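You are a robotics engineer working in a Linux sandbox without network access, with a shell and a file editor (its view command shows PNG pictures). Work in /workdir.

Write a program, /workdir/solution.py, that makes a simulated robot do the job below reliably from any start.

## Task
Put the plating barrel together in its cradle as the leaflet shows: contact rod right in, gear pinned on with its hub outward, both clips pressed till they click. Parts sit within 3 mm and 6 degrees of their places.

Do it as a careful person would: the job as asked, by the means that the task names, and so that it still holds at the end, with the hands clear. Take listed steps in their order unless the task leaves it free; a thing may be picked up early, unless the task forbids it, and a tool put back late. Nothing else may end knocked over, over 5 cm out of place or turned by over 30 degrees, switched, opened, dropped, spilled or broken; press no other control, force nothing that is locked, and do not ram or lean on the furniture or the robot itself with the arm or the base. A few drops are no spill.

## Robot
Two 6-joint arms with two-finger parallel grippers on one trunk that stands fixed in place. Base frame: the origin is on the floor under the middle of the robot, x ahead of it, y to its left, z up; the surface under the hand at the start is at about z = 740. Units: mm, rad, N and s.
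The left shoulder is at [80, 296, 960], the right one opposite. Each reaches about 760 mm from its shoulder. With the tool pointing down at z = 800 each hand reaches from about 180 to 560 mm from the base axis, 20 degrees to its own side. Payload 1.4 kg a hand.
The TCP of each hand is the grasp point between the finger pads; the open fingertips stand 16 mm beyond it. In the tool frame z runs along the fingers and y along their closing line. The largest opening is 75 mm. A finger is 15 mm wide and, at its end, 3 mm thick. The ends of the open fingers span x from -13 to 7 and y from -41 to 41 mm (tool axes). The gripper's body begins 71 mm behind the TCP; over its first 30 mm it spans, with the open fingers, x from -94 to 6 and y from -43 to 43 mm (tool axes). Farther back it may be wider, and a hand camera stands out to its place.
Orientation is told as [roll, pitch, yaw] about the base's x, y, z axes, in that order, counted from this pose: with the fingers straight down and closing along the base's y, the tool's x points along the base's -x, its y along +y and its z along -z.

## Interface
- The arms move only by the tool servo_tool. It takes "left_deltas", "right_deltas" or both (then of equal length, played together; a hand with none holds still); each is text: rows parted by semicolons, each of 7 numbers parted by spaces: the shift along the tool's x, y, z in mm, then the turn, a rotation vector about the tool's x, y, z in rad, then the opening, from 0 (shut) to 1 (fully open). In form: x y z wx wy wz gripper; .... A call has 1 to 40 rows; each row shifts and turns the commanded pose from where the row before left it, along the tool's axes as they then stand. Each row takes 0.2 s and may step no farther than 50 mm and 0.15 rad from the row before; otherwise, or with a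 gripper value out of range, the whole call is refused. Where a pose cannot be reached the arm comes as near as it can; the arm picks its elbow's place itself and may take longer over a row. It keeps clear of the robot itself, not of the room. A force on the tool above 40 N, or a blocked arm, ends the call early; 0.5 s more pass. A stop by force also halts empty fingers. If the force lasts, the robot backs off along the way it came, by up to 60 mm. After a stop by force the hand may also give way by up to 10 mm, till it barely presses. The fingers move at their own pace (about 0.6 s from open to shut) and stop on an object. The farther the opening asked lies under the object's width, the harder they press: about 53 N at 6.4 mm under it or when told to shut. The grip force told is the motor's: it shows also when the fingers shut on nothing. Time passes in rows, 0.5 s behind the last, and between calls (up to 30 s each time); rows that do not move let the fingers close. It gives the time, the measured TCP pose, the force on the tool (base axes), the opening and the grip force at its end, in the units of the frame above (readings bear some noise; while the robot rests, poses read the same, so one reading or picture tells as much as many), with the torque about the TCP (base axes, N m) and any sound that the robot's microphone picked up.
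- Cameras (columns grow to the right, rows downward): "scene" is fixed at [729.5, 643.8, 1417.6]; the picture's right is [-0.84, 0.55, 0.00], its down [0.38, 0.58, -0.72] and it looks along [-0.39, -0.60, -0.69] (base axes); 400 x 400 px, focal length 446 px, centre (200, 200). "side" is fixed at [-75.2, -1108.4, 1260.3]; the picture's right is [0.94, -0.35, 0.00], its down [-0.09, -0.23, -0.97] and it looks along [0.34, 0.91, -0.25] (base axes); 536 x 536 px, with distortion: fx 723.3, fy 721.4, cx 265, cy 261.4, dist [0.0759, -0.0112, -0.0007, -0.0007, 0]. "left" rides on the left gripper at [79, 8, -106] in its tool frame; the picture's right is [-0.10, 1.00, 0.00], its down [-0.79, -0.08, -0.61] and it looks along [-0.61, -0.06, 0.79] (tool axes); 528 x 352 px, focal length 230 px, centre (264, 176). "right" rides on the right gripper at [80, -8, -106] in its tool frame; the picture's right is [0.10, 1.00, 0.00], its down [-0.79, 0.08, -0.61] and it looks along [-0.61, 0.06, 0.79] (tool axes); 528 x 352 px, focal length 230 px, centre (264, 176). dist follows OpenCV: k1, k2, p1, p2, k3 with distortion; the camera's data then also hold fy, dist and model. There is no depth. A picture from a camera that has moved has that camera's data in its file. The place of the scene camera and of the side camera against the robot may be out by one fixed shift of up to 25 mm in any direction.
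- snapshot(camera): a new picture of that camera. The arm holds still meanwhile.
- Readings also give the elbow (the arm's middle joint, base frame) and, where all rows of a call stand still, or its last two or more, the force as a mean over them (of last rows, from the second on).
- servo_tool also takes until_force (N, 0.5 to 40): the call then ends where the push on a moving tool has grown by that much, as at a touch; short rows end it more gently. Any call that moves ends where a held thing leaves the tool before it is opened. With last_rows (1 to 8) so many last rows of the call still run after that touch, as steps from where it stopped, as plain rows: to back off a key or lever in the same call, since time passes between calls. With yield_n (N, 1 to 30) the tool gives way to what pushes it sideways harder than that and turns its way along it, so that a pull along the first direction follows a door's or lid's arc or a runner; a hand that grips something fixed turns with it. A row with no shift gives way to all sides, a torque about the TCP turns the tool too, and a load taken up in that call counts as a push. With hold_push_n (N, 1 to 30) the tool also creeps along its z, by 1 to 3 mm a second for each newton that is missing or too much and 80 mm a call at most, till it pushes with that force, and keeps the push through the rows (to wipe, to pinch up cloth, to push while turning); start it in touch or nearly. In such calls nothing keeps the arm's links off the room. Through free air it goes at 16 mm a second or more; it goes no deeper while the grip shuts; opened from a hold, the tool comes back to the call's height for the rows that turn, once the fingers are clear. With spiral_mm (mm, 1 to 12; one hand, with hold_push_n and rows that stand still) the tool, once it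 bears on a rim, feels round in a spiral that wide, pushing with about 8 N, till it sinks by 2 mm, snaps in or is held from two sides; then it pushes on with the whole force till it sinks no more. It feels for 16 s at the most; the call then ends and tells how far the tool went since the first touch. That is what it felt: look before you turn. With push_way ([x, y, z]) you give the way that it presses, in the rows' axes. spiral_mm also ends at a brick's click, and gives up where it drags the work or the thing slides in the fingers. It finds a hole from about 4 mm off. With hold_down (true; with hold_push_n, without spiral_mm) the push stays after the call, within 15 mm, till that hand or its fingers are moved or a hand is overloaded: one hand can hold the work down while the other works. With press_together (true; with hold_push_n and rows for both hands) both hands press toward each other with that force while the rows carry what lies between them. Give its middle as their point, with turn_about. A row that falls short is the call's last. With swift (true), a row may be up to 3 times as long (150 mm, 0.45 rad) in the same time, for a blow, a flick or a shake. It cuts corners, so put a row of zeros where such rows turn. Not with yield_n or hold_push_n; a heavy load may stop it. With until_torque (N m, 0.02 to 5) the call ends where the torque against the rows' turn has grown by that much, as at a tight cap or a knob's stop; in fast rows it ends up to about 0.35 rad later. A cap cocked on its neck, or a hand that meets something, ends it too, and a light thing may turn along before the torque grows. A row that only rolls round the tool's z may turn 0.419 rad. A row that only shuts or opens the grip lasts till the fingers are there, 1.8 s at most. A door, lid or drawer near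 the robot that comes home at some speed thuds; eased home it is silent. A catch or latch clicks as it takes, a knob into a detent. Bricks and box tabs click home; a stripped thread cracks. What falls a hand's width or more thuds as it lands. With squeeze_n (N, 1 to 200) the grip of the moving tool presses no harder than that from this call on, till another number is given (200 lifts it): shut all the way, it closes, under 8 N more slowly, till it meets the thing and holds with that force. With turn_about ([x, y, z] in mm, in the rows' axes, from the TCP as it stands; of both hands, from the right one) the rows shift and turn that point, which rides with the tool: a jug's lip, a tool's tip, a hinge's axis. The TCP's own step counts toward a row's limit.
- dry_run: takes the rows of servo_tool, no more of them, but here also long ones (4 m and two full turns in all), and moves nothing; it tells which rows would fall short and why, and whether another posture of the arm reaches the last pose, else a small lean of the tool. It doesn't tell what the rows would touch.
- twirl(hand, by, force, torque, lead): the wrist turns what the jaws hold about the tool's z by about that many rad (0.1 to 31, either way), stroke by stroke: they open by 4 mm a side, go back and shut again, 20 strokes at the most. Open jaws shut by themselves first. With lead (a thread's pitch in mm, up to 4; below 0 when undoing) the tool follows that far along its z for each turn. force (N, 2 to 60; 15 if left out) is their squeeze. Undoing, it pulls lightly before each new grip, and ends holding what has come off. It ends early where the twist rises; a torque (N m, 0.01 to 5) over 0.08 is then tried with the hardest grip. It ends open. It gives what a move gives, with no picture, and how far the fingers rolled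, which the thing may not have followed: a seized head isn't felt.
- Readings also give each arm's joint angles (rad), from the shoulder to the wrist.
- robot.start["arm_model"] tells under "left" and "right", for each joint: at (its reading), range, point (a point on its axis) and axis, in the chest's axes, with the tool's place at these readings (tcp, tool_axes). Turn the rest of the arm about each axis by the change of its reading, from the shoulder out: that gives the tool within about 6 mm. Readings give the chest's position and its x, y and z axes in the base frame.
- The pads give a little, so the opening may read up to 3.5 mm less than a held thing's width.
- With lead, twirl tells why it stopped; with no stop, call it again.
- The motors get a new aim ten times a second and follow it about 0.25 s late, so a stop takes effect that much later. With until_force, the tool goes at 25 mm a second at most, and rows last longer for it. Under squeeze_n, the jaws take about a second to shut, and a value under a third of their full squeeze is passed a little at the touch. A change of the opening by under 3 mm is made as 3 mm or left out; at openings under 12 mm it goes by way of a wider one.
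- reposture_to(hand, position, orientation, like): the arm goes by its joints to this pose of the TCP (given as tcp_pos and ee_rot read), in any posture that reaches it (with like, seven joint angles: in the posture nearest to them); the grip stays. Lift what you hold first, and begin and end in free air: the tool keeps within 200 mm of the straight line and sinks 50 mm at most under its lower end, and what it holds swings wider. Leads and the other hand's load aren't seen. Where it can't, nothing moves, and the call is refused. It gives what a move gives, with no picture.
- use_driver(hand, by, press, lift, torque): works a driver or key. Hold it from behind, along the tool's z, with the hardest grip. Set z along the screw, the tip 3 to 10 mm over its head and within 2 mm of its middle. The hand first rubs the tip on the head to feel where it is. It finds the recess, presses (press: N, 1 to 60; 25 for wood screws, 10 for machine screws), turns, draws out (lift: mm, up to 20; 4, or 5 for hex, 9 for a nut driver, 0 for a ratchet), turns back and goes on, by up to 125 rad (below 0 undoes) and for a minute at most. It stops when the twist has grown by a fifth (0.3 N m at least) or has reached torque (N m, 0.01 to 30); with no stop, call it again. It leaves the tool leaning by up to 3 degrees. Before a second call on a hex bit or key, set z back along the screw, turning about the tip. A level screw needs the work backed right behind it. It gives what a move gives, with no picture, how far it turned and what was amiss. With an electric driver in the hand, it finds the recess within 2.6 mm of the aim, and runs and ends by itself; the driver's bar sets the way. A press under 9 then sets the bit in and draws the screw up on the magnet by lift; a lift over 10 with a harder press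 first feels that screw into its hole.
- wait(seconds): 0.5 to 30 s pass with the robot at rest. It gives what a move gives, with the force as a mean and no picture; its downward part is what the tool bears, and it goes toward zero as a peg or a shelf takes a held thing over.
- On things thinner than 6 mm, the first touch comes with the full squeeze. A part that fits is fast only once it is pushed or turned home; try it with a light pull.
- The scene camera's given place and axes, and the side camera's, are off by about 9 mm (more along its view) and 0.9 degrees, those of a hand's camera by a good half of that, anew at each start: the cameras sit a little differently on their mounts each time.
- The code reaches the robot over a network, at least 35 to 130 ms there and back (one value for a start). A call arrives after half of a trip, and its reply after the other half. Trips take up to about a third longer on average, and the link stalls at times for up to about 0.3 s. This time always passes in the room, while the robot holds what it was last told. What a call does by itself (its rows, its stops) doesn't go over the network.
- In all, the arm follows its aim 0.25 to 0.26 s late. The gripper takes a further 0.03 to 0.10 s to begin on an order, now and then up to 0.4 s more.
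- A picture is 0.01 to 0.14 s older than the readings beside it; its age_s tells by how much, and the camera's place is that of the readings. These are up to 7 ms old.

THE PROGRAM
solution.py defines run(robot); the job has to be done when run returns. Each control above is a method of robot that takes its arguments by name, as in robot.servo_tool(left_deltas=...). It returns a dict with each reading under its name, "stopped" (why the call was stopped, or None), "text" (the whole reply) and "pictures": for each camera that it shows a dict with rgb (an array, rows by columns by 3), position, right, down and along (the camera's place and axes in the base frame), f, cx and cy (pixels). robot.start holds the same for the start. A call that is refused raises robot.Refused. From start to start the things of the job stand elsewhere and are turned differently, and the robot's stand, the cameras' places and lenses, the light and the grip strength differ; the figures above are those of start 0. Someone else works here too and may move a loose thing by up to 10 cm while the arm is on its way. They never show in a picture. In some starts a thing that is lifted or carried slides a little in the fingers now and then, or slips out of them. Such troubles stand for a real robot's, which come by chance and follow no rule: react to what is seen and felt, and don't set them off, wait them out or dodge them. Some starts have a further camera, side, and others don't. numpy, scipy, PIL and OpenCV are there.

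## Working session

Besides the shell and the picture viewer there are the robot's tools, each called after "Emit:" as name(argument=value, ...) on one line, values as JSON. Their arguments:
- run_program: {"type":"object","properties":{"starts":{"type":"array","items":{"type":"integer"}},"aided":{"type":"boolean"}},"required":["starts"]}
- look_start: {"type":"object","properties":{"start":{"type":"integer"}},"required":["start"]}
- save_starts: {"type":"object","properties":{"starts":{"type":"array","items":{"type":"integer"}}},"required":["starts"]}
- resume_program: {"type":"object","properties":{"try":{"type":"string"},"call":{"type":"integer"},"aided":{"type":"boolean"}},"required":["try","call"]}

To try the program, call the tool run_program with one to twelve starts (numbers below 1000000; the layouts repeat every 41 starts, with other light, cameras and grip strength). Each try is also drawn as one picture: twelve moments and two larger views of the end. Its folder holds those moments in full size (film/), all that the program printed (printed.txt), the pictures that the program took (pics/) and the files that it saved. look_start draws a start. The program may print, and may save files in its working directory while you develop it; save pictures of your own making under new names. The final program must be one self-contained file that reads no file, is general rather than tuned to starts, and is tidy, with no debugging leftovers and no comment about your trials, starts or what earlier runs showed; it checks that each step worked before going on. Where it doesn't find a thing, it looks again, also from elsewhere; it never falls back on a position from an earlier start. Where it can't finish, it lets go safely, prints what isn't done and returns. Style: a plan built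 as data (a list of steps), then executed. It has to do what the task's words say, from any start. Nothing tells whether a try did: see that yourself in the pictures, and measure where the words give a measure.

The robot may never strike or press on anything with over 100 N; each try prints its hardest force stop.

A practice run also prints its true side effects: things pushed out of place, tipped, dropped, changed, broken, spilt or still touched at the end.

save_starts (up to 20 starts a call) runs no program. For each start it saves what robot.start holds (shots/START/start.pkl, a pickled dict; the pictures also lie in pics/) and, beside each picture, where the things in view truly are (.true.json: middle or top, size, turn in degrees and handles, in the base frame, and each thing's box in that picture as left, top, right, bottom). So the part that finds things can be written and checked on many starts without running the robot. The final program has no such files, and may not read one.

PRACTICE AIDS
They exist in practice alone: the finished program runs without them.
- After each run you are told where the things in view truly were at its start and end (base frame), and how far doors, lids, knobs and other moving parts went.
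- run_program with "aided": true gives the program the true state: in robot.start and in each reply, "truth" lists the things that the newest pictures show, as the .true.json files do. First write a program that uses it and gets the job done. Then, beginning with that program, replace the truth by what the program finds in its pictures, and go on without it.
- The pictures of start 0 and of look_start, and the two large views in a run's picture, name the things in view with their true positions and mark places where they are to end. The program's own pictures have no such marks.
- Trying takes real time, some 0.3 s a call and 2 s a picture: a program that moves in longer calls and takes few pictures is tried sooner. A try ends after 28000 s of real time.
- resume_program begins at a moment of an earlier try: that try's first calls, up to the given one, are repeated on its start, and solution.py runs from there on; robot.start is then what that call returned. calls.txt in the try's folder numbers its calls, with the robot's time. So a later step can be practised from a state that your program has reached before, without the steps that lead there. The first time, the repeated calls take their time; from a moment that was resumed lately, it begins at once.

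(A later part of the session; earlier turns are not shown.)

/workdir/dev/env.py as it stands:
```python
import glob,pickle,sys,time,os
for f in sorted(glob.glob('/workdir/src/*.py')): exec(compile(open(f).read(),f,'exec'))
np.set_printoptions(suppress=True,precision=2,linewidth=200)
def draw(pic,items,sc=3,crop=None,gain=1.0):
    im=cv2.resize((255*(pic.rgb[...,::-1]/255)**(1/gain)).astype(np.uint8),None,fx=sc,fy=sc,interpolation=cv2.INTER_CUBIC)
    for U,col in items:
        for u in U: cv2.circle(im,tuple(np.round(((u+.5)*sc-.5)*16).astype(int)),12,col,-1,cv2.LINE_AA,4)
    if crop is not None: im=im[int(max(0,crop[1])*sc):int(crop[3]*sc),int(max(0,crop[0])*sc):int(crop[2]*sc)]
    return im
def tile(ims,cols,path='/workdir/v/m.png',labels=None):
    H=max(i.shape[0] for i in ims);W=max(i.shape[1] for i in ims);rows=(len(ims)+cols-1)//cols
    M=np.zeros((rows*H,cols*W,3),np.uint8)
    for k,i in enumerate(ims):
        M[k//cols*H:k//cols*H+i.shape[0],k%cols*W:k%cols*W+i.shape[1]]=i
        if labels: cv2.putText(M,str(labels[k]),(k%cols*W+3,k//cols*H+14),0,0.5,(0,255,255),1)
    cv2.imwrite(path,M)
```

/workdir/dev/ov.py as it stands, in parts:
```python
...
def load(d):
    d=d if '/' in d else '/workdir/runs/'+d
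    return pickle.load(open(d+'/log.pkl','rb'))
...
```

```bash
cd /workdir; for s in 184 225 266 215 151 192 107; do echo == $s; awk '/STEP 3/,/STEP 4/' runs/028_start$s/trace.txt | grep -E "locate|choose|rake|grip|lower|TROUBLE" | cut -c1-200; done
```

```text
== 184
237  528s locate pin 0.45 [43 -117 -62] [ 2.6 -1.   0.4]
237  528s choose right detour merit -3.4 width 7 lean 48 spot cpu 92
237  528s rake
245  563s  lower -1.0 miss [0.4 -0.6 1.4] F [-7 -2 2]
247  569s raked [16 -114 -62] [('[0.45 -0.35 -0.11 -0.95 -0.00 0.00]', '[-1 -2 -1]'), ('[0.28 0.85 0.06 -1.67 0.29 -0.27]', '[5 2 -3]')]
249  573s locate pin 0.40 [39 -111 -62] [2.3 2.  0.4]
249  573s choose left direct merit -inf width 13 lean -84 spot cpu 112
249  573s rake
257  606s  lower -0.2 miss [-1.1 -0.1 -0.4] F [-8 -2 2]
259  613s raked [17 -131 -62] [('[0.45 -0.35 -0.10 -0.95 -0.00 0.00]', '[1 -0 -0]'), ('[0.15 0.96 -0.07 -1.49 0.44 -1.26]', '[4 1 -3]')]
261  620s locate pin 0.40 [-1 -138 -62] [ 0.8 -0.2  0.4]
261  620s choose right detour merit -0.3 width 41 lean 36 spot cpu 129
270  641s  lower 2.0 miss [-0.6 -0.2 -2.0] F [0 0 2]
271  643s  grip 0 -> 40.8
284  660s  lower 0.3 miss [-0.0 -0.7 -0.3] F [0 -1 2]
286  662s  grip 61 -> 60.8
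289  672s locate pin 0.55 [-121 -171 -62] [ 1.7 -3.7  0. ]
289  672s choose right direct merit 0.3 width 13 lean -24 spot cpu 136
299  696s  lower 1.3 miss [0.3 -0.0 -1.3] F [-0 -0 2]
300  697s  grip 0 -> 11.6
343  748s  grip 32 -> 31.6
== 225
208  433s locate pin 0.37 [43 -118 -62] [ 3.  -1.8  0.4]
208  433s choose right detour merit -3.5 width 7 lean 48 spot cpu 69
208  433s rake
215  461s  lower 1.2 miss [-0.4 1.0 -1.2] F [-7 -2 2]
217  467s raked [43 -140 -62] [('[0.44 -0.35 -0.11 -0.95 0.01 0.01]', '[0 -0 -1]'), ('[0.11 1.08 -0.38 -1.33 0.60 -0.28]', '[7 1 -3]')]
219  472s locate pin 0.53 [51 -148 -62] [ 2.9 -1.7  0.4]
219  472s choose right detour merit 0.7 width 13 lean 36 spot cpu 86
228  490s  lower -0.1 miss [0.3 0.4 0.1] F [-7 -4 3]
229  491s  grip 0 -> 11.3
243  513s  lower 3.1 miss [0.4 0.1 -3.1] F [-0 -0 2]
245  515s  grip 31 -> 31.6
248  521s locate pin 0.46 [-138 -131 -62] [ 1.4 -3.8  0.3]
248  521s choose right direct merit 0.3 width 13 lean -18 spot cpu 96
257  547s  lower 0.1 miss [-0.0 -0.2 -0.1] F [-2 -3 2]
258  548s  grip 0 -> 11.7
278  576s  grip 31 -> 31.6
== 266
224  478s locate pin 0.34 [45 -118 -62] [ 3.9 -2.3  0.4]
224  478s choose right detour merit -2.5 width 7 lean 48 spot cpu 80
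224  478s rake
232  507s  lower -0.2 miss [-1.3 0.6 0.1] F [-7 -2 1]
234  513s raked [44 -140 -62] [('[0.45 -0.35 -0.11 -0.94 -0.01 0.00]', '[0 -0 1]'), ('[0.10 1.09 -0.40 -1.30 0.62 -0.33]', '[7 1 -2]')]
236  519s locate pin 0.47 [48 -148 -62] [1.8 1.1 0.4]
236  519s choose right detour merit 0.7 width 13 lean 36 spot cpu 99
245  538s  lower 1.4 miss [0.2 0.1 -1.4] F [-0 -1 2]
246  540s  grip 0 -> 11.5
259  556s  lower 1.7 miss [-0.0 -0.4 -1.7] F [0 0 1]
261  559s  grip 32 -> 31.5
264  566s locate pin 0.41 [-52 -289 -60] [1.5 0.9 1.6]
264  566s choose right direct merit 0.6 width 13 lean -30 spot cpu 105
274  592s  lower 0.8 miss [0.6 -0.6 -0.8] F [-4 0 2]
275  593s  grip 0 -> 11.5
302  628s  grip 32 -> 31.7
== 215
268  540s locate pin 0.46 [99 -99 -62] [6.  0.5 0.4]
268  540s choose right detour merit -1.7 width 42 lean 48 spot cpu 81
276  563s  lower 2.0 miss [-2.9 -1.4 -2.0] F [-7 -3 1]
277  564s  grip 0 -> 40.3
290  582s  lower -0.1 miss [-0.5 0.9 0.1] F [-1 0 4]
292  584s  grip 60 -> 60.4
295  591s locate pin 0.43 [-122 -245 -62] [ 1.2 -2.7  0.4]
295  591s choose left direct merit 1.1 width 13 lean 48 spot cpu 89
305  619s  lower 0.6 miss [-1.0 0.5 -0.6] F [-0 0 3]
306  620s  grip 0 -> 11.4
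330  653s  grip 31 -> 31.2
== 151
227  517s locate pin 0.31 [256 -246 -62] [ -6.5 -11.9   0.5]
227  517s choose left direct merit -inf width 13 lean -84 spot cpu 78
227  517s rake
236  545s  lower 1.0 miss [0.8 0.2 -0.6] F [-8 -2 3]
238  552s raked [229 -245 -62] [('[0.44 -0.35 -0.10 -0.95 0.00 -0.01]', '[0 -0 0]'), ('[0.21 0.98 0.07 -2.11 0.33 1.45]', '[3 0 -2]')]
240  554s locate pin 0.45 [202 -243 -62] [ -6.  -11.4   0.4]
240  554s choose right detour merit -0.4 width 41 lean 48 spot cpu 93
249  577s  lower -0.5 miss [0.8 0.3 0.5] F [-7 -2 2]
250  578s  grip 0 -> 40.9
263  595s  lower -0.1 miss [-0.4 0.1 0.1] F [-1 -0 3]
265  597s  grip 61 -> 60.8
268  605s locate pin 0.51 [-73 -173 -62] [-6.8  1.3  0.4]
268  605s choose right direct merit 1.7 width 13 lean 36 spot cpu 102
277  630s  lower -0.3 miss [-0.7 -0.5 0.3] F [-2 -3 2]
278  631s  grip 0 -> 11.6
306  665s  grip 32 -> 31.5
== 192
236  534s locate pin 0.36 [256 -244 -62] [ -9.1 -12.2   0.4]
236  534s choose left direct merit -inf width 13 lean -84 spot cpu 84
236  534s rake
245  564s  lower 0.3 miss [-0.2 0.9 -0.2] F [-8 -3 2]
247  571s raked [232 -237 -62] [('[0.45 -0.35 -0.10 -0.96 0.01 0.01]', '[0 -0 -0]'), ('[0.27 0.98 0.01 -2.00 0.18 1.42]', '[5 2 -2]')]
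249  579s locate pin 0.29 [194 -235 -62] [ -9.3 -10.    0.4]
249  579s choose right detour merit 0.1 width 41 lean 42 spot cpu 95
258  595s  lower 1.9 miss [-0.4 -0.3 -1.9] F [-5 -1 1]
259  597s  grip 0 -> 40.9
272  613s  lower 1.1 miss [-0.5 -0.6 -1.1] F [-2 -2 7]
274  615s  grip 61 -> 60.8
277  623s locate pin 0.53 [-81 -190 -61] [-8.8  2.1  1.3]
277  623s choose right direct merit 1.7 width 13 lean 36 spot cpu 104
285  645s  lower -0.1 miss [0.2 0.2 0.1] F [-2 -1 2]
286  647s  grip 0 -> 11.5
308  675s  grip 32 -> 31.5
== 107
233  526s locate pin 0.39 [88 -87 -62] [-1.5 -0.7  0.4]
233  526s choose right detour merit -1.2 width 19 lean 48 spot cpu 90
242  548s  lower 0.6 miss [-0.8 -0.2 -0.6] F [-0 -0 2]
243  549s  grip 0 -> 11.2
254  563s  lower 0.1 miss [0.1 0.0 -0.1] F [-1 0 2]
256  565s  grip 31 -> 31.2
259  570s locate pin 0.41 [-136 -272 -62] [-3.9  1.   0.4]
259  570s choose right direct merit 0.6 width 13 lean -18 spot cpu 97
268  586s  lower 0.7 miss [0.1 -0.1 -0.7] F [0 -0 2]
269  587s  grip 0 -> 11.7
290  614s  grip 32 -> 31.6
```

```bash
cd /workdir; export OMP_NUM_THREADS=1; python - <<'E'
import pickle
L=pickle.load(open('runs/028_start174/log.pkl','rb'))
for i in range(228,243):
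    n,kw,r=L['log'][i]
    print(i,n,r['t'],r.get('right_tcp_pos'),r.get('right_gripper_width'),r.get('right_gripper_force'),r.get('right_force'),r.get('heard'),r.get('stopped'),[ (t['centre'],t['yaw']) for t in r.get('truth') or [] if 'pin' in t['name']])
E
python dev/ov.py 028_start174 227 230 w120; grep -c squeeze_n dev/*.py | grep -v ':0'; grep -l squeeze_n runs/*/calls.txt | head
```

```text
228 servo_tool 521.4 [635.1, -1.5, 812.9] 74.9 0.0 [3.5, 0.9, 0.8] None None [([639.0, 1.0, 746.0], -96.0)]
229 servo_tool 522.2 [635.1, -1.5, 812.8] 74.9 0.1 [1.6, 1.3, 0.3] None None [([639.0, 1.0, 746.0], -96.0)]Traceback (most recent call last):
  File "<stdin>", line 5, in <module>
KeyError: 't'
```

View /workdir/v/m.png

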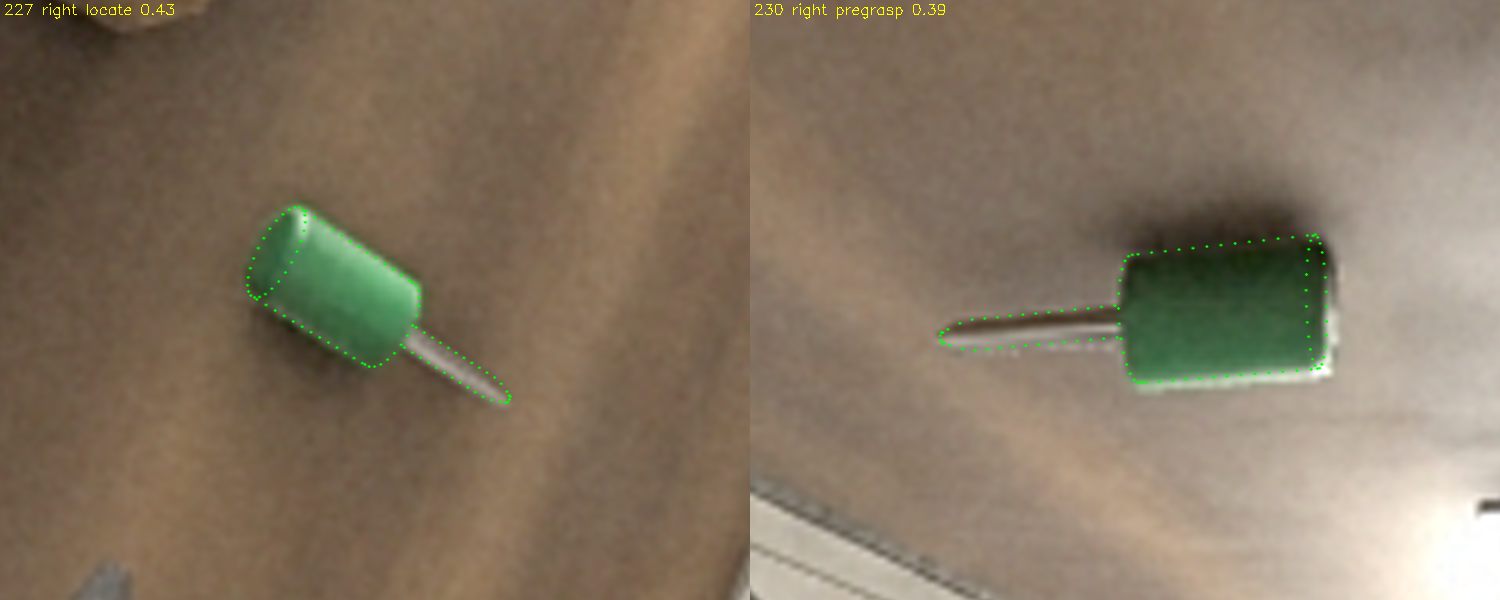

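```bash
cd /workdir; export OMP_NUM_THREADS=1; python - <<'E'
import pickle
L=pickle.load(open('runs/028_start174/log.pkl','rb'))
for i in range(236,244):
    n,kw,r=L['log'][i]
    print(i,n,r.get('t'),r.get('right_tcp_pos'),r.get('right_gripper_width'),r.get('right_gripper_force'),r.get('right_force'),r.get('heard'),r.get('stopped'),len(str(kw).split(';')),[ (t['centre'],t['yaw']) for t in r.get('truth') or [] if 'pin' in t['name']])
print(L['log'][240][2]['text'][:600])
E
grep -l squeeze_n runs/*/calls.txt | head; grep -l squeeze_n dev/*.py dev/src*/* | head; head -3 runs/028_start174/calls.txt | cut -c1-200
for d in runs/02[3-8]_*; do awk -v d=$d '/STEP/{s=$4} /choose/{c=$0} /grip 0/{g=$0} /TROUBLE.*slipped/{print d, s, c, "|", g, "|", $1,$2}' $d/trace.txt 2>/dev/null; done | cut -c1-220
```

```text
236 servo_tool 528.9 [633.2, 6.1, 768.7] 52.8 0.1 [5.4, 0.6, 4.2] None None 2 [([639.0, 1.0, 746.0], -96.0)]
237 servo_tool 529.9 [636.5, 8.1, 768.6] 53.0 0.0 [-8.0, -3.7, 1.4] None None 2 [([639.0, 1.0, 746.0], -96.0)]
238 servo_tool 531.0 [636.6, 8.7, 768.3] 39.5 53.4 [-7.6, -3.6, 2.9] None None 2 [([640.0, 1.0, 747.0], -96.0)]
239 servo_tool 533.0 [639.5, 9.4, 806.7] 39.3 52.7 [8.1, 3.4, -1.0] None None 7 [([642.0, 2.0, 782.0], -96.0)]
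240 servo_tool 536.8 [441.9, -98.0, 892.0] 0.0 37.2 [-0.2, 0.4, 2.7] thud, thud stopped in row 13 (right hand): the held thing left the tool; the commanded pose is now the measured one 18 [([69.0, -340.0, 28.0], 80.0)]
241 wait 538.1 [442.3, -97.3, 892.5] 0.0 36.5 [-0.1, -1.3, 0.3] None None 1 [([80.0, -308.0, 6.0], -35.0)]
242 servo_tool 545.7 [463.0, -203.0, 889.5] 74.9 0.0 [-5.0, 2.4, 0.5] None None 34 [([80.0, -308.0, 6.0], -35.0)]
243 snapshot None None None None None None None 1 [([80.0, -308.0, 6.0], -35.0)]
t: 536.8
left_tcp_pos: [378.7, 450.5, 1279.0]
left_ee_rot: [0.052, -1.391, 0.393]
left_force: [0.4, -0.4, 0.5]
left_torque: [0.0, 0.03, -0.02]
left_gripper_width: 74.9
left_gripper_force: 0.2
left_joint angles: [-0.435, -0.36, 0.0, 1.492, 0.616, 1.581, -0.007]
left_elbow: [-5.8, 269.1, 1207.2]
right_tcp_pos: [441.9, -98.0, 892.0]
right_ee_rot: [0.038, -0.895, 0.326]
right_force: [-0.2, 0.4, 2.7]
right_torque: [-0.03, 0.08, 0.03]
right_gripper_width: 0.0
right_gripper_force: 37.2
right_joint angles: [0.517, 0.173, 0.0, 2.244, -0.166, 1.681, 0.119]
right_elbow: [116.9, -267.9, 1220.0]
right join
1 4.7 s servo_tool
2 12.5 s servo_tool
3 12.6 s snapshot
runs/024_start62 0  47  160s choose left direct merit 2.4 width 4 lean 12 spot cpu 45 |  57  176s  grip 0 -> 3.0 | 61 183s
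runs/024_start62 1 172  608s choose left direct merit 1.5 width 18 lean 24 spot cpu 311 | 182  625s  grip 0 -> 17.0 | 186 634s
runs/024_start62 2 478 1059s choose right direct merit 1.4 width 26 lean -36 spot cpu 346 | 488 1084s  grip 0 -> 24.3 | 492 1096s
runs/024_start62 3 581 1331s choose right direct merit 0.4 width 13 lean -18 spot cpu 409 | 590 1350s  grip 0 -> 11.6 | 594 1360s
runs/024_start62 4 671 1512s choose left direct merit 1.8 width 12 lean 6 spot cpu 443 | 681 1531s  grip 0 -> 11.1 | 685 1550s
runs/024_start62 4 690 1562s choose left direct merit 1.5 width 12 lean 23 spot cpu 460 | 700 1581s  grip 0 -> 11.1 | 701 1584s
runs/024_start62 5 746 1688s choose left direct merit 2.0 width 16 lean 12 spot cpu 481 | 757 1714s  grip 0 -> 17.0 | 761 1722s
runs/024_start64 0  44  151s choose left direct merit 2.2 width 4 lean 24 spot cpu 37 |  54  169s  grip 0 -> 3.0 | 58 177s
runs/024_start64 1 314 1378s choose left direct merit 2.0 width 18 lean 30 spot cpu 338 | 325 1399s  grip 0 -> 17.0 | 329 1406s
runs/024_start64 2 393 1520s choose right direct merit 1.4 width 26 lean -30 spot cpu 361 | 404 1546s  grip 0 -> 24.2 | 408 1556s
runs/024_start64 3 457 1675s choose right detour merit 1.6 width 19 lean 6 spot cpu 398 | 467 1705s  grip 0 -> 11.8 | 471 1714s
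runs/024_start64 4 551 1861s choose left direct merit 2.0 width 12 lean 12 spot cpu 433 | 561 1884s  grip 0 -> 11.2 | 565 1892s
runs/024_start64 5 614 2019s choose right direct merit 1.5 width 14 lean 12 spot cpu 457 | 624 2039s  grip 0 -> 13.0 | 628 2050s
runs/024_start65 0  38  123s choose left direct merit 2.1 width 4 lean 36 spot cpu 34 |  48  144s  grip 0 -> 3.1 | 52 152s
runs/024_start65 1 482 1870s choose left direct merit 1.0 width 6 lean 23 spot cpu 676 | 493 1890s  grip 0 -> 4.4 | 497 1897s
runs/024_start65 2 575 2043s choose right direct merit 1.8 width 26 lean 42 spot cpu 703 | 584 2059s  grip 0 -> 24.4 | 588 2070s
runs/024_start65 3 847 3124s choose right detour merit 0.8 width 19 lean 30 spot cpu 986 | 857 3151s  grip 0 -> 11.5 | 861 3158s
runs/024_start65 4 964 3377s choose left direct merit 0.3 width 12 lean 30 spot cpu 1030 | 974 3400s  grip 0 -> 11.2 | 978 3407s
runs/024_start65 5 1022 3498s choose right direct merit 1.2 width 16 lean 25 spot cpu 1048 | 1032 3515s  grip 0 -> 17.0 | 1036 3525s
runs/024_start65 6 1126 3720s choose right detour merit -1.6 width 16 lean 12 spot cpu 1114 | 1136 3739s  grip 0 -> 16.7 | 1140 3748s
runs/024_start68 0  41  129s choose left direct merit 2.4 width 4 lean 12 spot cpu 36 |  50  147s  grip 0 -> 3.0 | 54 155s
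runs/024_start68 1 160  555s choose left direct merit 1.8 width 18 lean 24 spot cpu 263 | 170  574s  grip 0 -> 17.1 | 174 581s
runs/024_start68 2 285  779s choose right direct merit 0.9 width 26 lean -24 spot cpu 293 | 295  802s  grip 0 -> 24.6 | 299 814s
runs/024_start68 3 393 1015s choose left direct merit 1.5 width 13 lean 36 spot cpu 335 | 403 1039s  grip 0 -> 11.1 | 407 1048s
runs/024_start68 4 494 1267s choose left direct merit 1.5 width 12 lean 6 spot cpu 396 | 504 1286s  grip 0 -> 11.4 | 508 1311s
runs/024_start68 5 558 1497s choose left direct merit 2.1 width 16 lean 12 spot cpu 487 | 569 1522s  grip 0 -> 16.8 | 573 1530s
runs/024_start68 6 693 1768s choose right direct merit 0.2 width 16 lean -28 spot cpu 547 | 703 1787s  grip 0 -> 16.8 | 707 1798s
runs/024_start70 0  47  161s choose right direct merit 2.1 width 4 lean 36 spot cpu 40 |  58  194s  grip 0 -> 3.1 | 62 202s
runs/024_start70 1 241  730s choose left direct merit 1.0 width 6 lean 23 spot cpu 245 | 251  746s  grip 0 -> 4.4 | 255 753s
runs/024_start70 2 333  893s choose right direct merit 1.8 width 26 lean 42 spot cpu 269 | 342  910s  grip 0 -> 24.5 | 346 920s
runs/024_start70 3 396 1026s choose right direct merit 1.8 width 13 lean 36 spot cpu 287 | 406 1043s  grip 0 -> 11.6 | 410 1052s
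runs/024_start70 4 481 1188s choose left direct merit 1.0 width 32 lean 30 spot cpu 316 | 491 1209s  grip 0 -> 31.3 | 495 1217s
runs/024_start70 5 791 2533s choose right direct merit 1.2 width 14 lean 23 spot cpu 653 | 801 2547s  grip 0 -> 13.3 | 805 2556s
runs/024_start70 6 1103 3038s choose right detour merit -1.6 width 16 lean -6 spot cpu 739 | 1113 3059s  grip 0 -> 16.8 | 1117 3068s
runs/024_start71 0  41  113s choose left direct merit 2.3 width 4 lean 12 spot cpu 41 |  51  132s  grip 0 -> 2.9 | 55 140s
runs/024_start71 1 193  686s choose left direct merit 1.8 width 18 lean 25 spot cpu 284 | 203  701s  grip 0 -> 17.2 | 207 709s
runs/024_start71 2 336  920s choose right direct merit 1.5 width 26 lean -36 spot cpu 307 | 346  940s  grip 0 -> 24.6 | 350 952s
runs/024_start71 3 465 1316s choose right direct merit 1.5 width 13 lean 30 spot cpu 398 | 474 1335s  grip 0 -> 11.1 | 478 1348s
runs/024_start71 4 696 2226s choose left direct merit 1.9 width 12 lean 11 spot cpu 621 | 706 2245s  grip 0 -> 11.1 | 710 2252s
runs/024_start71 4 715 2266s choose left direct merit 1.9 width 12 lean 12 spot cpu 636 | 726 2297s  grip 0 -> 11.1 | 727 2299s
runs/024_start71 5 773 2449s choose left direct merit 1.5 width 16 lean 25 spot cpu 683 | 784 2473s  grip 0 -> 17.0 | 788 2480s
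runs/024_start71 6 897 2869s choose right detour merit -3.8 width 16 lean 20 spot cpu 820 | 907 2890s  grip 0 -> 16.8 | 911 2899s
runs/024_start72 0  48  142s choose right direct merit 2.2 width 4 lean 23 spot cpu 39 |  60  171s  grip 0 -> 3.0 | 64 180s
runs/024_start72 1 170  553s choose left direct merit 2.1 width 18 lean 30 spot cpu 215 | 180  569s  grip 0 -> 17.0 | 184 577s
runs/024_start72 2 249  699s choose right direct merit 1.8 width 26 lean 42 spot cpu 235 | 259  718s  grip 0 -> 24.3 | 263 729s
runs/024_start72 3 309  815s choose right detour merit 1.4 width 19 lean 12 spot cpu 262 | 319  840s  grip 0 -> 11.3 | 323 848s
runs/024_start72 4 368  944s choose right direct merit 2.1 width 12 lean 12 spot cpu 278 | 378  966s  grip 0 -> 11.2 | 382 973s
runs/024_start72 5 427 1080s choose right direct merit 1.0 width 16 lean 12 spot cpu 300 | 437 1096s  grip 0 -> 16.9 | 441 1104s
runs/024_start72 6 493 1187s choose right direct merit 0.7 width 16 lean 12 spot cpu 314 | 503 1208s  grip 0 -> 16.9 | 507 1217s
runs/024_start73 0  38  116s choose left direct merit 2.2 width 4 lean 24 spot cpu 34 |  47  131s  grip 0 -> 3.0 | 51 137s
runs/024_start73 2 257  685s choose right direct merit 1.6 width 26 lean 42 spot cpu 267 | 267  707s  grip 0 -> 24.4 | 271 715s
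runs/024_start73 3 328  844s choose right direct merit 1.6 width 13 lean 36 spot cpu 292 | 338  860s  grip 0 -> 11.3 | 342 868s
runs/024_start73 4 383  934s choose left direct merit 1.8 width 12 lean 18 spot cpu 310 | 395  969s  grip 0 -> 11.3 | 399 976s
runs/024_start73 5 444 1064s choose right direct merit 0.5 width 16 lean 42 spot cpu 331 | 454 1080s  grip 0 -> 16.8 | 458 1088s
runs/024_start73 6 586 1459s choose right detour merit -3.5 width 16 lean -6 spot cpu 489 | 594 1476s  grip 0 -> 16.8 | 598 1483s
runs/026_start37 0  61  240s choose left direct merit 1.5 width 4 lean 48 spot cpu 57 |  71  258s  grip 0 -> 3.0 | 75 264s
runs/026_start37 2 252  596s choose right direct merit 1.8 width 26 lean 42 spot cpu 91 | 262  615s  grip 0 -> 24.4 | 266 622s
runs/026_start37 5 426  927s choose right direct merit 0.5 width 14 lean 35 spot cpu 144 | 436  941s  grip 0 -> 12.8 | 440 948s
runs/026_start38 0  43  128s choose right direct merit 2.2 width 4 lean 24 spot cpu 47 |  54  160s  grip 0 -> 3.2 | 58 168s
runs/026_start39 0  46  148s choose left direct merit 2.2 width 4 lean 24 spot cpu 43 |  56  170s  grip 0 -> 3.0 | 60 177s
runs/026_start39 2 244  540s choose right direct merit 1.6 width 26 lean 42 spot cpu 92 | 255  567s  grip 0 -> 24.8 | 259 578s
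runs/026_start39 5 394  868s choose right direct merit 1.6 width 16 lean 24 spot cpu 133 | 404  888s  grip 0 -> 17.1 | 408 896s
runs/026_start44 0  45  145s choose left direct merit 2.2 width 4 lean 12 spot cpu 55 |  55  164s  grip 0 -> 3.1 | 59 172s
runs/026_start44 2 190  437s choose right direct merit 1.1 width 26 lean -36 spot cpu 98 | 200  453s  grip 0 -> 24.4 | 204 461s
runs/026_start44 5 334  732s choose left direct merit 1.6 width 14 lean 12 spot cpu 143 | 346  758s  grip 0 -> 13.0 | 350 766s
runs/026_start51 0  41  125s choose left direct merit 2.0 width 4 lean 36 spot cpu 41 |  51  145s  grip 0 -> 3.1 | 55 153s
runs/026_start51 2 207  469s choose right direct merit 1.5 width 26 lean -36 spot cpu 84 | 217  491s  grip 0 -> 24.5 | 221 498s
runs/026_start51 5 407  905s choose left direct merit 0.8 width 14 lean 29 spot cpu 150 | 418  932s  grip 0 -> 12.9 | 422 940s
runs/026_start73 0  43  146s choose left direct merit 2.2 width 4 lean 24 spot cpu 40 |  53  163s  grip 0 -> 3.0 | 57 170s
runs/026_start73 2 204  454s choose right direct merit 1.6 width 26 lean 42 spot cpu 82 | 214  475s  grip 0 -> 24.4 | 218 482s
runs/026_start73 5 348  738s choose left direct merit 0.9 width 16 lean 37 spot cpu 116 | 360  765s  grip 0 -> 16.8 | 364 772s
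runs/028_start174 3 228  506s choose right detour merit -1.7 width 42 lean 48 spot cpu 73 | 239  531s  grip 0 -> 39.5 | 241 537s
runs/028_start266 2 167  363s choose right direct merit 1.7 width 26 lean 42 spot cpu 63 | 177  382s  grip 0 -> 24.3 | 178 384s
```

```bash
cd /workdir; awk '/STEP 4/,/STEP 5/' runs/028_start266/trace.txt | cut -c1-250; echo; awk '/STEP 1/,/grip 0 -> 1/' runs/028_start184/trace.txt | cut -c1-200; echo;  awk '/STEP 2/,/STEP 3/' runs/028_start215/trace.txt | cut -c1-250
```

```text
305  634s STEP 4 door onto the collar
307  639s locate door 0.40 [-97 13 -55] [ 3.1 -1.7 -0.2]
307  639s choose left direct merit 0.4 width 32 lean 42 spot cpu 112
310  659s  pregrasp q 0.41 [-2.6 1.4 -0.4][-0.3 -0.2 0.0] [ 0.3 -0.6 -0.6]
317  666s  lower 1.9 miss [-0.5 0.8 -1.9] F [-1 1 2]
318  668s  grip 0 -> 30.9
322  681s   move 19:19.9[-1.5 -1.8]F0 x2 aside [0.0 0.0 0.0] trim [2.4 3.2 -3.3]
323  681s  drum 0.58/135  mouth [1.2 2.7 0.8] [0.1 -0.2 0.2]
323  681s  measured False ERR [-0.6 -0.4 -0.2]
325  688s  drum 0.44/98  mouth [-1.1 1.3 0.3] [-0.3 0.1 0.2]
328  700s  drum 0.42/198  mouth [0.1 1.7 -1.0] [-0.0 0.1 -0.2]
330  709s  drum 0.49/88  mouth [0.5 1.9 0.9] [-0.3 -0.3 0.1]
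332  711s  drum 0.61/119  mouth [2.1 -0.0 0.0] [-0.0 0.0 -0.1]
333  719s  watch 0.40/147[-0.1 -0.9 0.4] 0.49/227[-0.8 -0.5 0.2] 0.42/131[-0.1 -0.9 0.3] 0.41/133[0.1 -1.0 0.2] tip [-1.3 0.4 -0.1] turn [0.1 0.3 0.2] ERR [-2.8 -1.0 -0.3]
334  720s   move 12:13.5[-0.5 -0.5]F-1 x1 aside [0.0 0.0 0.0] trim [2.4 3.2 -3.3]
339  725s  advance True 9:11.3[-0.7 -0.3]F-0 6:9.3[-0.4 -0.5]F2 4:8.2[0.6 -1.2]F1 2:3.7[-0.8 -0.0]F-1 -1:1.1[-0.9 0.7]F1
343  729s  push True f4:-0.5[-1.1 1.1][-1 -0 2] f6:-2.1[-1.4 0.8][-8 4 4] f9:-3.4[-1.6 0.7][-7 3 7]
345  731s  grip 51 -> 50.9
348  735s  drum 0.57/80  mouth [2.7 0.7 2.8] [-0.2 0.1 -0.4]
348  735s inspect True q 0.28 [3.6 -0.1 0.7] [-1.1 -5.7 -1.7] [([2.0, 1.0, 62.0], 89.0, 8)]
348  735s TROUBLE Trouble('the door is not in its place')
358  773s locate door 0.36 [3 1 63] [1.3 0.1 1.4]
358  773s choose left direct merit 0.0 width 32 lean 53 spot cpu 129
361  792s  pregrasp q 0.24 [-2.9 -2.1 -0.4][-1.5 1.8 0.1] [-1.2 -1.8  0.3]
368  799s  lower 3.3 miss [0.5 0.5 -3.3] F [0 -1 1]
369  800s  grip 0 -> 31.0
373  807s   move 19:19.2[-1.8 -1.2]F-2 x2 aside [0.0 0.0 0.0] trim [1.8 1.4 -4.9]
374  807s  drum 0.56/147  mouth [1.2 -0.6 0.2] [-0.0 -0.4 0.1]
374  807s  measured False ERR [-0.9 -0.6 0.7]
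376  812s  drum 0.40/124  mouth [0.6 0.2 0.6] [0.0 -0.1 0.1]
379  830s  drum 0.44/165  mouth [0.1 -0.1 0.6] [0.1 -0.4 -0.0]
380  836s  watch 0.45/190[-0.4 -0.9 0.3] 0.49/214[-0.7 -0.7 0.2] tip [2.5 -0.2 -1.3] turn [-0.2 0.9 -0.1] ERR [0.8 0.2 -0.6]
384  840s   move 12:8.9[0.1 -0.1]F-2 x4 aside [0.0 0.0 0.0] trim [4.0 3.4 -2.7]
389  845s  advance True 9:8.9[0.4 -0.3]F-1 6:7.4[0.1 -0.1]F-0 4:4.4[-0.4 0.1]F-0 2:3.7[0.9 0.2]F0 -1:1.1[0.3 0.7]F1
392  848s  push True f4:0.1[0.1 0.6][-3 2 1] f6:-0.8[-0.0 1.0][1 0 5]
394  850s  grip 51 -> 51.0
397  853s  drum 0.48/117  mouth [1.8 1.4 0.4] [-0.1 0.0 -0.0]
397  853s inspect True q 0.34 [-4.0 -1.5 5.5] [-1.9 -2.1 0.6] [([2.0, -4.0, 62.0], 90.0, 3)]
397  853s STEP 5 clip at the gear's end

101  284s STEP 1 contact rod right in
104  298s locate contact rod 0.42 [97 169 -53] [-5.1 -3.8 -0.1]
104  298s choose left direct merit 0.2 width 6 lean 14 spot cpu 64
107  313s  pregrasp q 0.34 [1.9 1.9 0.1][0.1 -0.5 0.4] [-2.9 -2.  -0.1]
113  319s  lower 2.2 miss [-0.2 0.2 -2.2] F [-2 0 1]
114  320s  grip 0 -> 0.0
115  322s  grip 17 -> 17.0
115  322s TROUBLE Trouble('the fingers missed the contact rod')
119  327s locate contact rod 0.31 [123 169 -53] [-2.4 -3.7  4.9]
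119  327s choose left direct merit -0.1 width 6 lean -0 spot cpu 67
122  343s  pregrasp q 0.44 [-1.2 4.7 0.3][0.3 -0.1 0.1] [-4.5  0.6  4.9]
129  350s  lower -1.0 miss [-0.1 -1.6 1.0] F [-3 -0 3]
130  351s  grip 0 -> 4.6
134  358s   move 149:148.3[-2.5 0.2]F0 x2 aside [0.0 0.0 0.0] trim [2.2 0.2 0.0]
135  358s  drum 0.00/0  mouth [0.0 0.0 0.0] [0.0 0.0 0.0]
135  358s  measured False ERR [-3.8 -4.2 4.4]
137  367s  drum 0.56/258  mouth [0.4 -1.0 0.6] [0.1 0.1 -0.1]
139  372s  drum 0.62/167  mouth [-0.2 0.3 0.5] [0.2 -0.1 0.1]
141  382s  drum 0.52/119  mouth [0.3 -1.3 0.9] [0.2 -0.1 -0.2]
143  389s  drum 0.52/242  mouth [0.1 -1.3 0.8] [0.1 -0.1 0.1]
144  397s  watch 0.48/69[-0.8 -0.5 0.3] 0.50/48[-0.7 0.0 0.7] 0.61/134[-1.0 0.1 0.1] 0.55/70[-0.9 -0.3 0.4] tip [8.7 1.7 -9.9] turn [3.7 1.4 2.6] ERR [0.2 -2.7 -0.1]
147  400s   move 142:143.2[-0.2 -0.6]F0 x3 aside [0.0 0.0 0.0] trim [3.4 0.3 2.7]
162  415s  advance True 139:140.3[-0.7 -0.4]F2 136:136.8[-1.6 -0.3]F1 134:134.2[-1.9 0.0]F-0 132:130.5[0.9 0.8]F1 124:123.3[0.2 0.0]F1 116:115.4[0.3 -0.1]F0 108:106.7[0.5 0.1]F0 100:99.9[0.4 0.3]F1 ..
164  417s  grip 25 -> 24.6
167  421s  drum 0.56/70  mouth [-0.6 -0.9 -1.0] [0.5 -0.1 -0.2]
167  421s inspect True q 0.41 [-1.4 46.9 -1.4] [-1.4 -0.7 1.2] [([1.0, 92.0, -1.0], -158.0, 87)]
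167  421s press
169  427s  drum 0.68/79  mouth [1.6 0.4 -2.9] [0.2 -0.1 0.1]
169  427s  measured False 
173  432s   move 53:53.4[1.4 1.4]F-1 x4 aside [0.0 0.0 0.0] trim [2.8 0.3 -0.8]
181  439s  advance True 45:45.8[0.6 -0.9]F2 37:39.4[2.3 -1.7]F2 29:30.3[0.2 -2.0]F2 21:22.6[0.9 -2.3]F2 13:13.4[-0.2 -2.2]F2 5:5.8[-0.9 -2.0]F1 2:3.6[-1.0 -1.9]F1 -0:0.8[-0.6 -2.0]F1
186  444s  push True f4:-1.8[-1.9 -1.7][1 0 -3] f6:-4.3[-1.8 -1.3][2 4 -4] f9:-5.6[-2.1 -1.6][0 6 -3] f12:-6.4[-1.8 -0.7][-3 9 -1]
189  450s  drum 0.59/63  mouth [-0.4 -2.9 -0.1] [0.1 -0.1 -0.1]
189  450s inspect True q 0.42 [0.2 -0.7 0.2] [-0.9 0.8 0.4] [([1.0, 43.0, 0.0], -178.0, 90)]
189  450s STEP 2 gear onto the shaft, hub outward
192  462s locate gear 0.59 [-165 -72 -59] [-0.1 -2.4 -0. ]
192  462s choose right direct merit 1.6 width 26 lean 42 spot cpu 83
194  473s  pregrasp q 0.77 [2.0 1.0 0.1][0.2 -0.2 0.1] [ 1.3 -0.7  0.1]
201  481s  lower -0.3 miss [0.2 0.3 0.3] F [-2 -1 2]
202  482s  grip 0 -> 24.3
207  497s   move 47:47.5[-0.6 -0.2]F1 x2 aside [0.0 0.0 0.0] trim [1.3 1.0 -0.5]
208  497s  held 0.54 tip [0.8 0.2 0.4] turn [-0.1 0.2 -0.0] w 24.3 
208  497s  drum 0.56/128  mouth [-0.2 0.7 0.8] [-0.4 -0.0 -0.0]
208  497s  measured True ERR [0.6 -0.4 -0.7]
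211  500s   move 41:40.5[-0.6 0.8]F1 x3 aside [0.0 0.0 0.0] trim [3.2 1.1 -0.1]
212  500s  drum 0.57/130  mouth [0.0 1.0 1.5] [-0.6 0.0 -0.1]
217  506s   move 40:38.9[0.2 -0.7]F-0 x5 aside [0.0 0.0 0.0] trim [2.5 1.1 1.7]
225  513s  advance True 37:37.1[-0.7 -0.8]F0 34:34.4[0.9 0.4]F2 32:31.6[-0.8 -0.7]F0 30:29.4[-0.5 -0.5]F0 27:27.5[-0.7 -0.6]F1 19:18.9[-1.3 -0.3]F-1 11:11.8[-1.5 -0.3]F1 3:3.6[-2.0 0.3]F1
230  518s  push True f4:1.3[-1.7 1.0][3 -1 -2] f6:-2.3[-2.1 1.1][4 -1 -1] f9:-4.5[-1.1 2.8][2 -5 -1] f12:-5.5[-1.0 2.1][-4 -9 0]
232  520s  grip 44 -> 44.3
235  525s  drum 0.52/108  mouth [-0.7 2.7 0.9] [-0.3 -0.1 -0.2]
235  525s inspect True q 0.46 [-0.5 -0.2 -0.2] [0.2 -0.1 -0.3] [([-1.0, -93.0, 0.0], 179.0, 90)]
235  525s STEP 3 pin through the shaft
237  528s locate pin 0.45 [43 -117 -62] [ 2.6 -1.   0.4]
237  528s choose right detour merit -3.4 width 7 lean 48 spot cpu 92
237  528s rake
245  563s  lower -1.0 miss [0.4 -0.6 1.4] F [-7 -2 2]
247  569s raked [16 -114 -62] [('[0.45 -0.35 -0.11 -0.95 -0.00 0.00]', '[-1 -2 -1]'), ('[0.28 0.85 0.06 -1.67 0.29 -0.27]', '[5 2 -3]')]
249  573s locate pin 0.40 [39 -111 -62] [2.3 2.  0.4]
249  573s choose left direct merit -inf width 13 lean -84 spot cpu 112
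249  573s rake
257  606s  lower -0.2 miss [-1.1 -0.1 -0.4] F [-8 -2 2]
259  613s raked [17 -131 -62] [('[0.45 -0.35 -0.10 -0.95 -0.00 0.00]', '[1 -0 -0]'), ('[0.15 0.96 -0.07 -1.49 0.44 -1.26]', '[4 1 -3]')]
261  620s locate pin 0.40 [-1 -138 -62] [ 0.8 -0.2  0.4]
261  620s choose right detour merit -0.3 width 41 lean 36 spot cpu 129
264  634s  pregrasp q 0.45 [0.0 -2.4 0.4][-2.0 0.0 -0.0] [1.8 2.1 0.4]
270  641s  lower 2.0 miss [-0.6 -0.2 -2.0] F [0 0 2]
271  643s  grip 0 -> 40.8
274  650s  held 0.42 tip [-0.8 -0.4 -0.4] turn [0.2 -0.0 -0.3] w 40.8 
284  660s  lower 0.3 miss [-0.0 -0.7 -0.3] F [0 -1 2]
286  662s  grip 61 -> 60.8
289  672s locate pin 0.55 [-121 -171 -62] [ 1.7 -3.7  0. ]
289  672s choose right direct merit 0.3 width 13 lean -24 spot cpu 136
292  688s  pregrasp q 0.50 [0.0 0.3 1.1][-0.4 0.1 0.0] [ 1.  -2.9  0. ]
299  696s  lower 1.3 miss [0.3 -0.0 -1.3] F [-0 -0 2]
300  697s  grip 0 -> 11.6

198  409s STEP 2 gear onto the shaft, hub outward
201  421s locate gear 0.69 [-130 -145 -59] [ 0.3 -1.1 -0. ]
201  421s choose right direct merit 1.4 width 26 lean -36 spot cpu 64
204  438s [('0.01/115', '[-0.8 -0.9 -0.0][0.0 -0.0 -0.2]'), ('0.02/118', '[-8.4 4.8 -0.0][0.0 -0.0 0.5]'), ('0.01/118', '[-8.0 0.5 -0.0][0.0 -0.0 -0.0]'), ('0.01/118', '[3.7 -5.7 0.0][0.0 0.0 -0.6]'), ('0.01/116', '[-5.6 4.4 -0.0][0.0 -0.0 -2.8]')]
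204  438s TROUBLE Trouble('the gear is not where it was')
207  443s locate gear 0.67 [-92 -226 -59] [ 0.8 -3.6 -0. ]
207  443s choose right direct merit 1.4 width 26 lean -36 spot cpu 70
209  450s  pregrasp q 0.66 [-0.8 0.4 -0.1][-0.1 0.2 0.1] [-0.  -3.4 -0.1]
216  458s  lower 1.2 miss [0.1 -0.7 -1.2] F [-1 -2 2]
217  459s  grip 0 -> 24.3
221  470s   move 47:46.3[0.0 0.8]F2 x2 aside [0.0 0.0 0.0] trim [2.2 0.3 -0.1]
222  470s  held 0.31 tip [-1.8 -0.0 -1.1] turn [0.0 -0.4 -0.0] w 24.3 
222  470s  drum 0.76/23  mouth [0.0 0.0 0.0] [0.0 0.0 0.0]
222  470s  measured False ERR [0.6 -1.2 -1.2]
224  477s  drum 0.56/218  mouth [0.6 -0.8 0.1] [-0.1 0.3 0.4]
226  483s  drum 0.61/149  mouth [0.1 -0.6 -0.3] [0.0 0.4 0.2]
227  490s  watch 0.43/46[-0.9 0.0 0.3] 0.67/44[-0.2 0.2 1.0] tip [-0.1 1.7 0.7] turn [-0.1 -0.1 -0.3] ERR [-0.5 -0.4 -0.4]
229  493s   move 40:39.0[0.3 -0.1]F2 x2 aside [0.0 0.0 0.0] trim [3.0 0.3 -0.3]
234  498s  advance False 37:36.3[0.4 0.9]F1 34:34.0[-0.2 -0.8]F2 32:31.5[1.1 -0.2]F3 30:30.9[1.1 -0.5]F4 27:30.4[0.9 -0.5]F8
236  500s   move 36:35.1[0.7 -1.1]F0 x2 aside [1.4 0.0 0.0] trim [0.7 0.3 0.0]
240  504s  advance False 33:33.9[0.0 -1.3]F-0 31:32.3[0.5 0.1]F2 28:31.3[0.1 -0.2]F5 26:30.4[-0.1 -0.4]F8
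242  506s   move 36:36.4[0.6 -0.7]F-1 x2 aside [-1.4 0.0 0.0] trim [-0.8 0.2 2.1]
246  510s  advance False 33:34.6[-0.2 -1.3]F-0 31:33.2[-1.0 -0.8]F2 28:32.6[-1.0 -1.2]F2 26:32.7[-0.9 -1.4]F4
248  513s   move 36:36.8[0.7 0.8]F1 x2 aside [0.0 0.0 1.4] trim [0.5 0.2 3.6]
256  521s  advance True 33:35.1[-0.2 1.1]F-0 31:33.3[-1.1 1.4]F1 28:31.7[0.8 0.1]F3 26:29.0[-0.5 -0.3]F1 18:19.9[-2.3 -0.5]F1 10:12.6[-2.2 -0.2]F2 2:4.6[-2.2 -0.2]F2 -1:2.0[-1.8 -0.3]F2
261  526s  push True f4:1.5[-1.4 0.2][1 -0 0] f6:-1.5[-1.1 3.6][-3 -2 -1] f9:-4.3[-1.5 4.1][1 -4 0] f12:-5.4[-1.7 4.2][-5 -10 -0]
263  528s  grip 44 -> 44.5
266  536s  drum 0.60/256  mouth [-0.5 2.1 0.6] [0.2 -0.1 -0.2]
266  536s inspect True q 0.34 [-0.3 -0.3 -0.2] [0.3 -0.2 -0.1] [([-1.0, -93.0, 0.0], 123.0, 90)]
266  536s STEP 3 pin through the shaft
```

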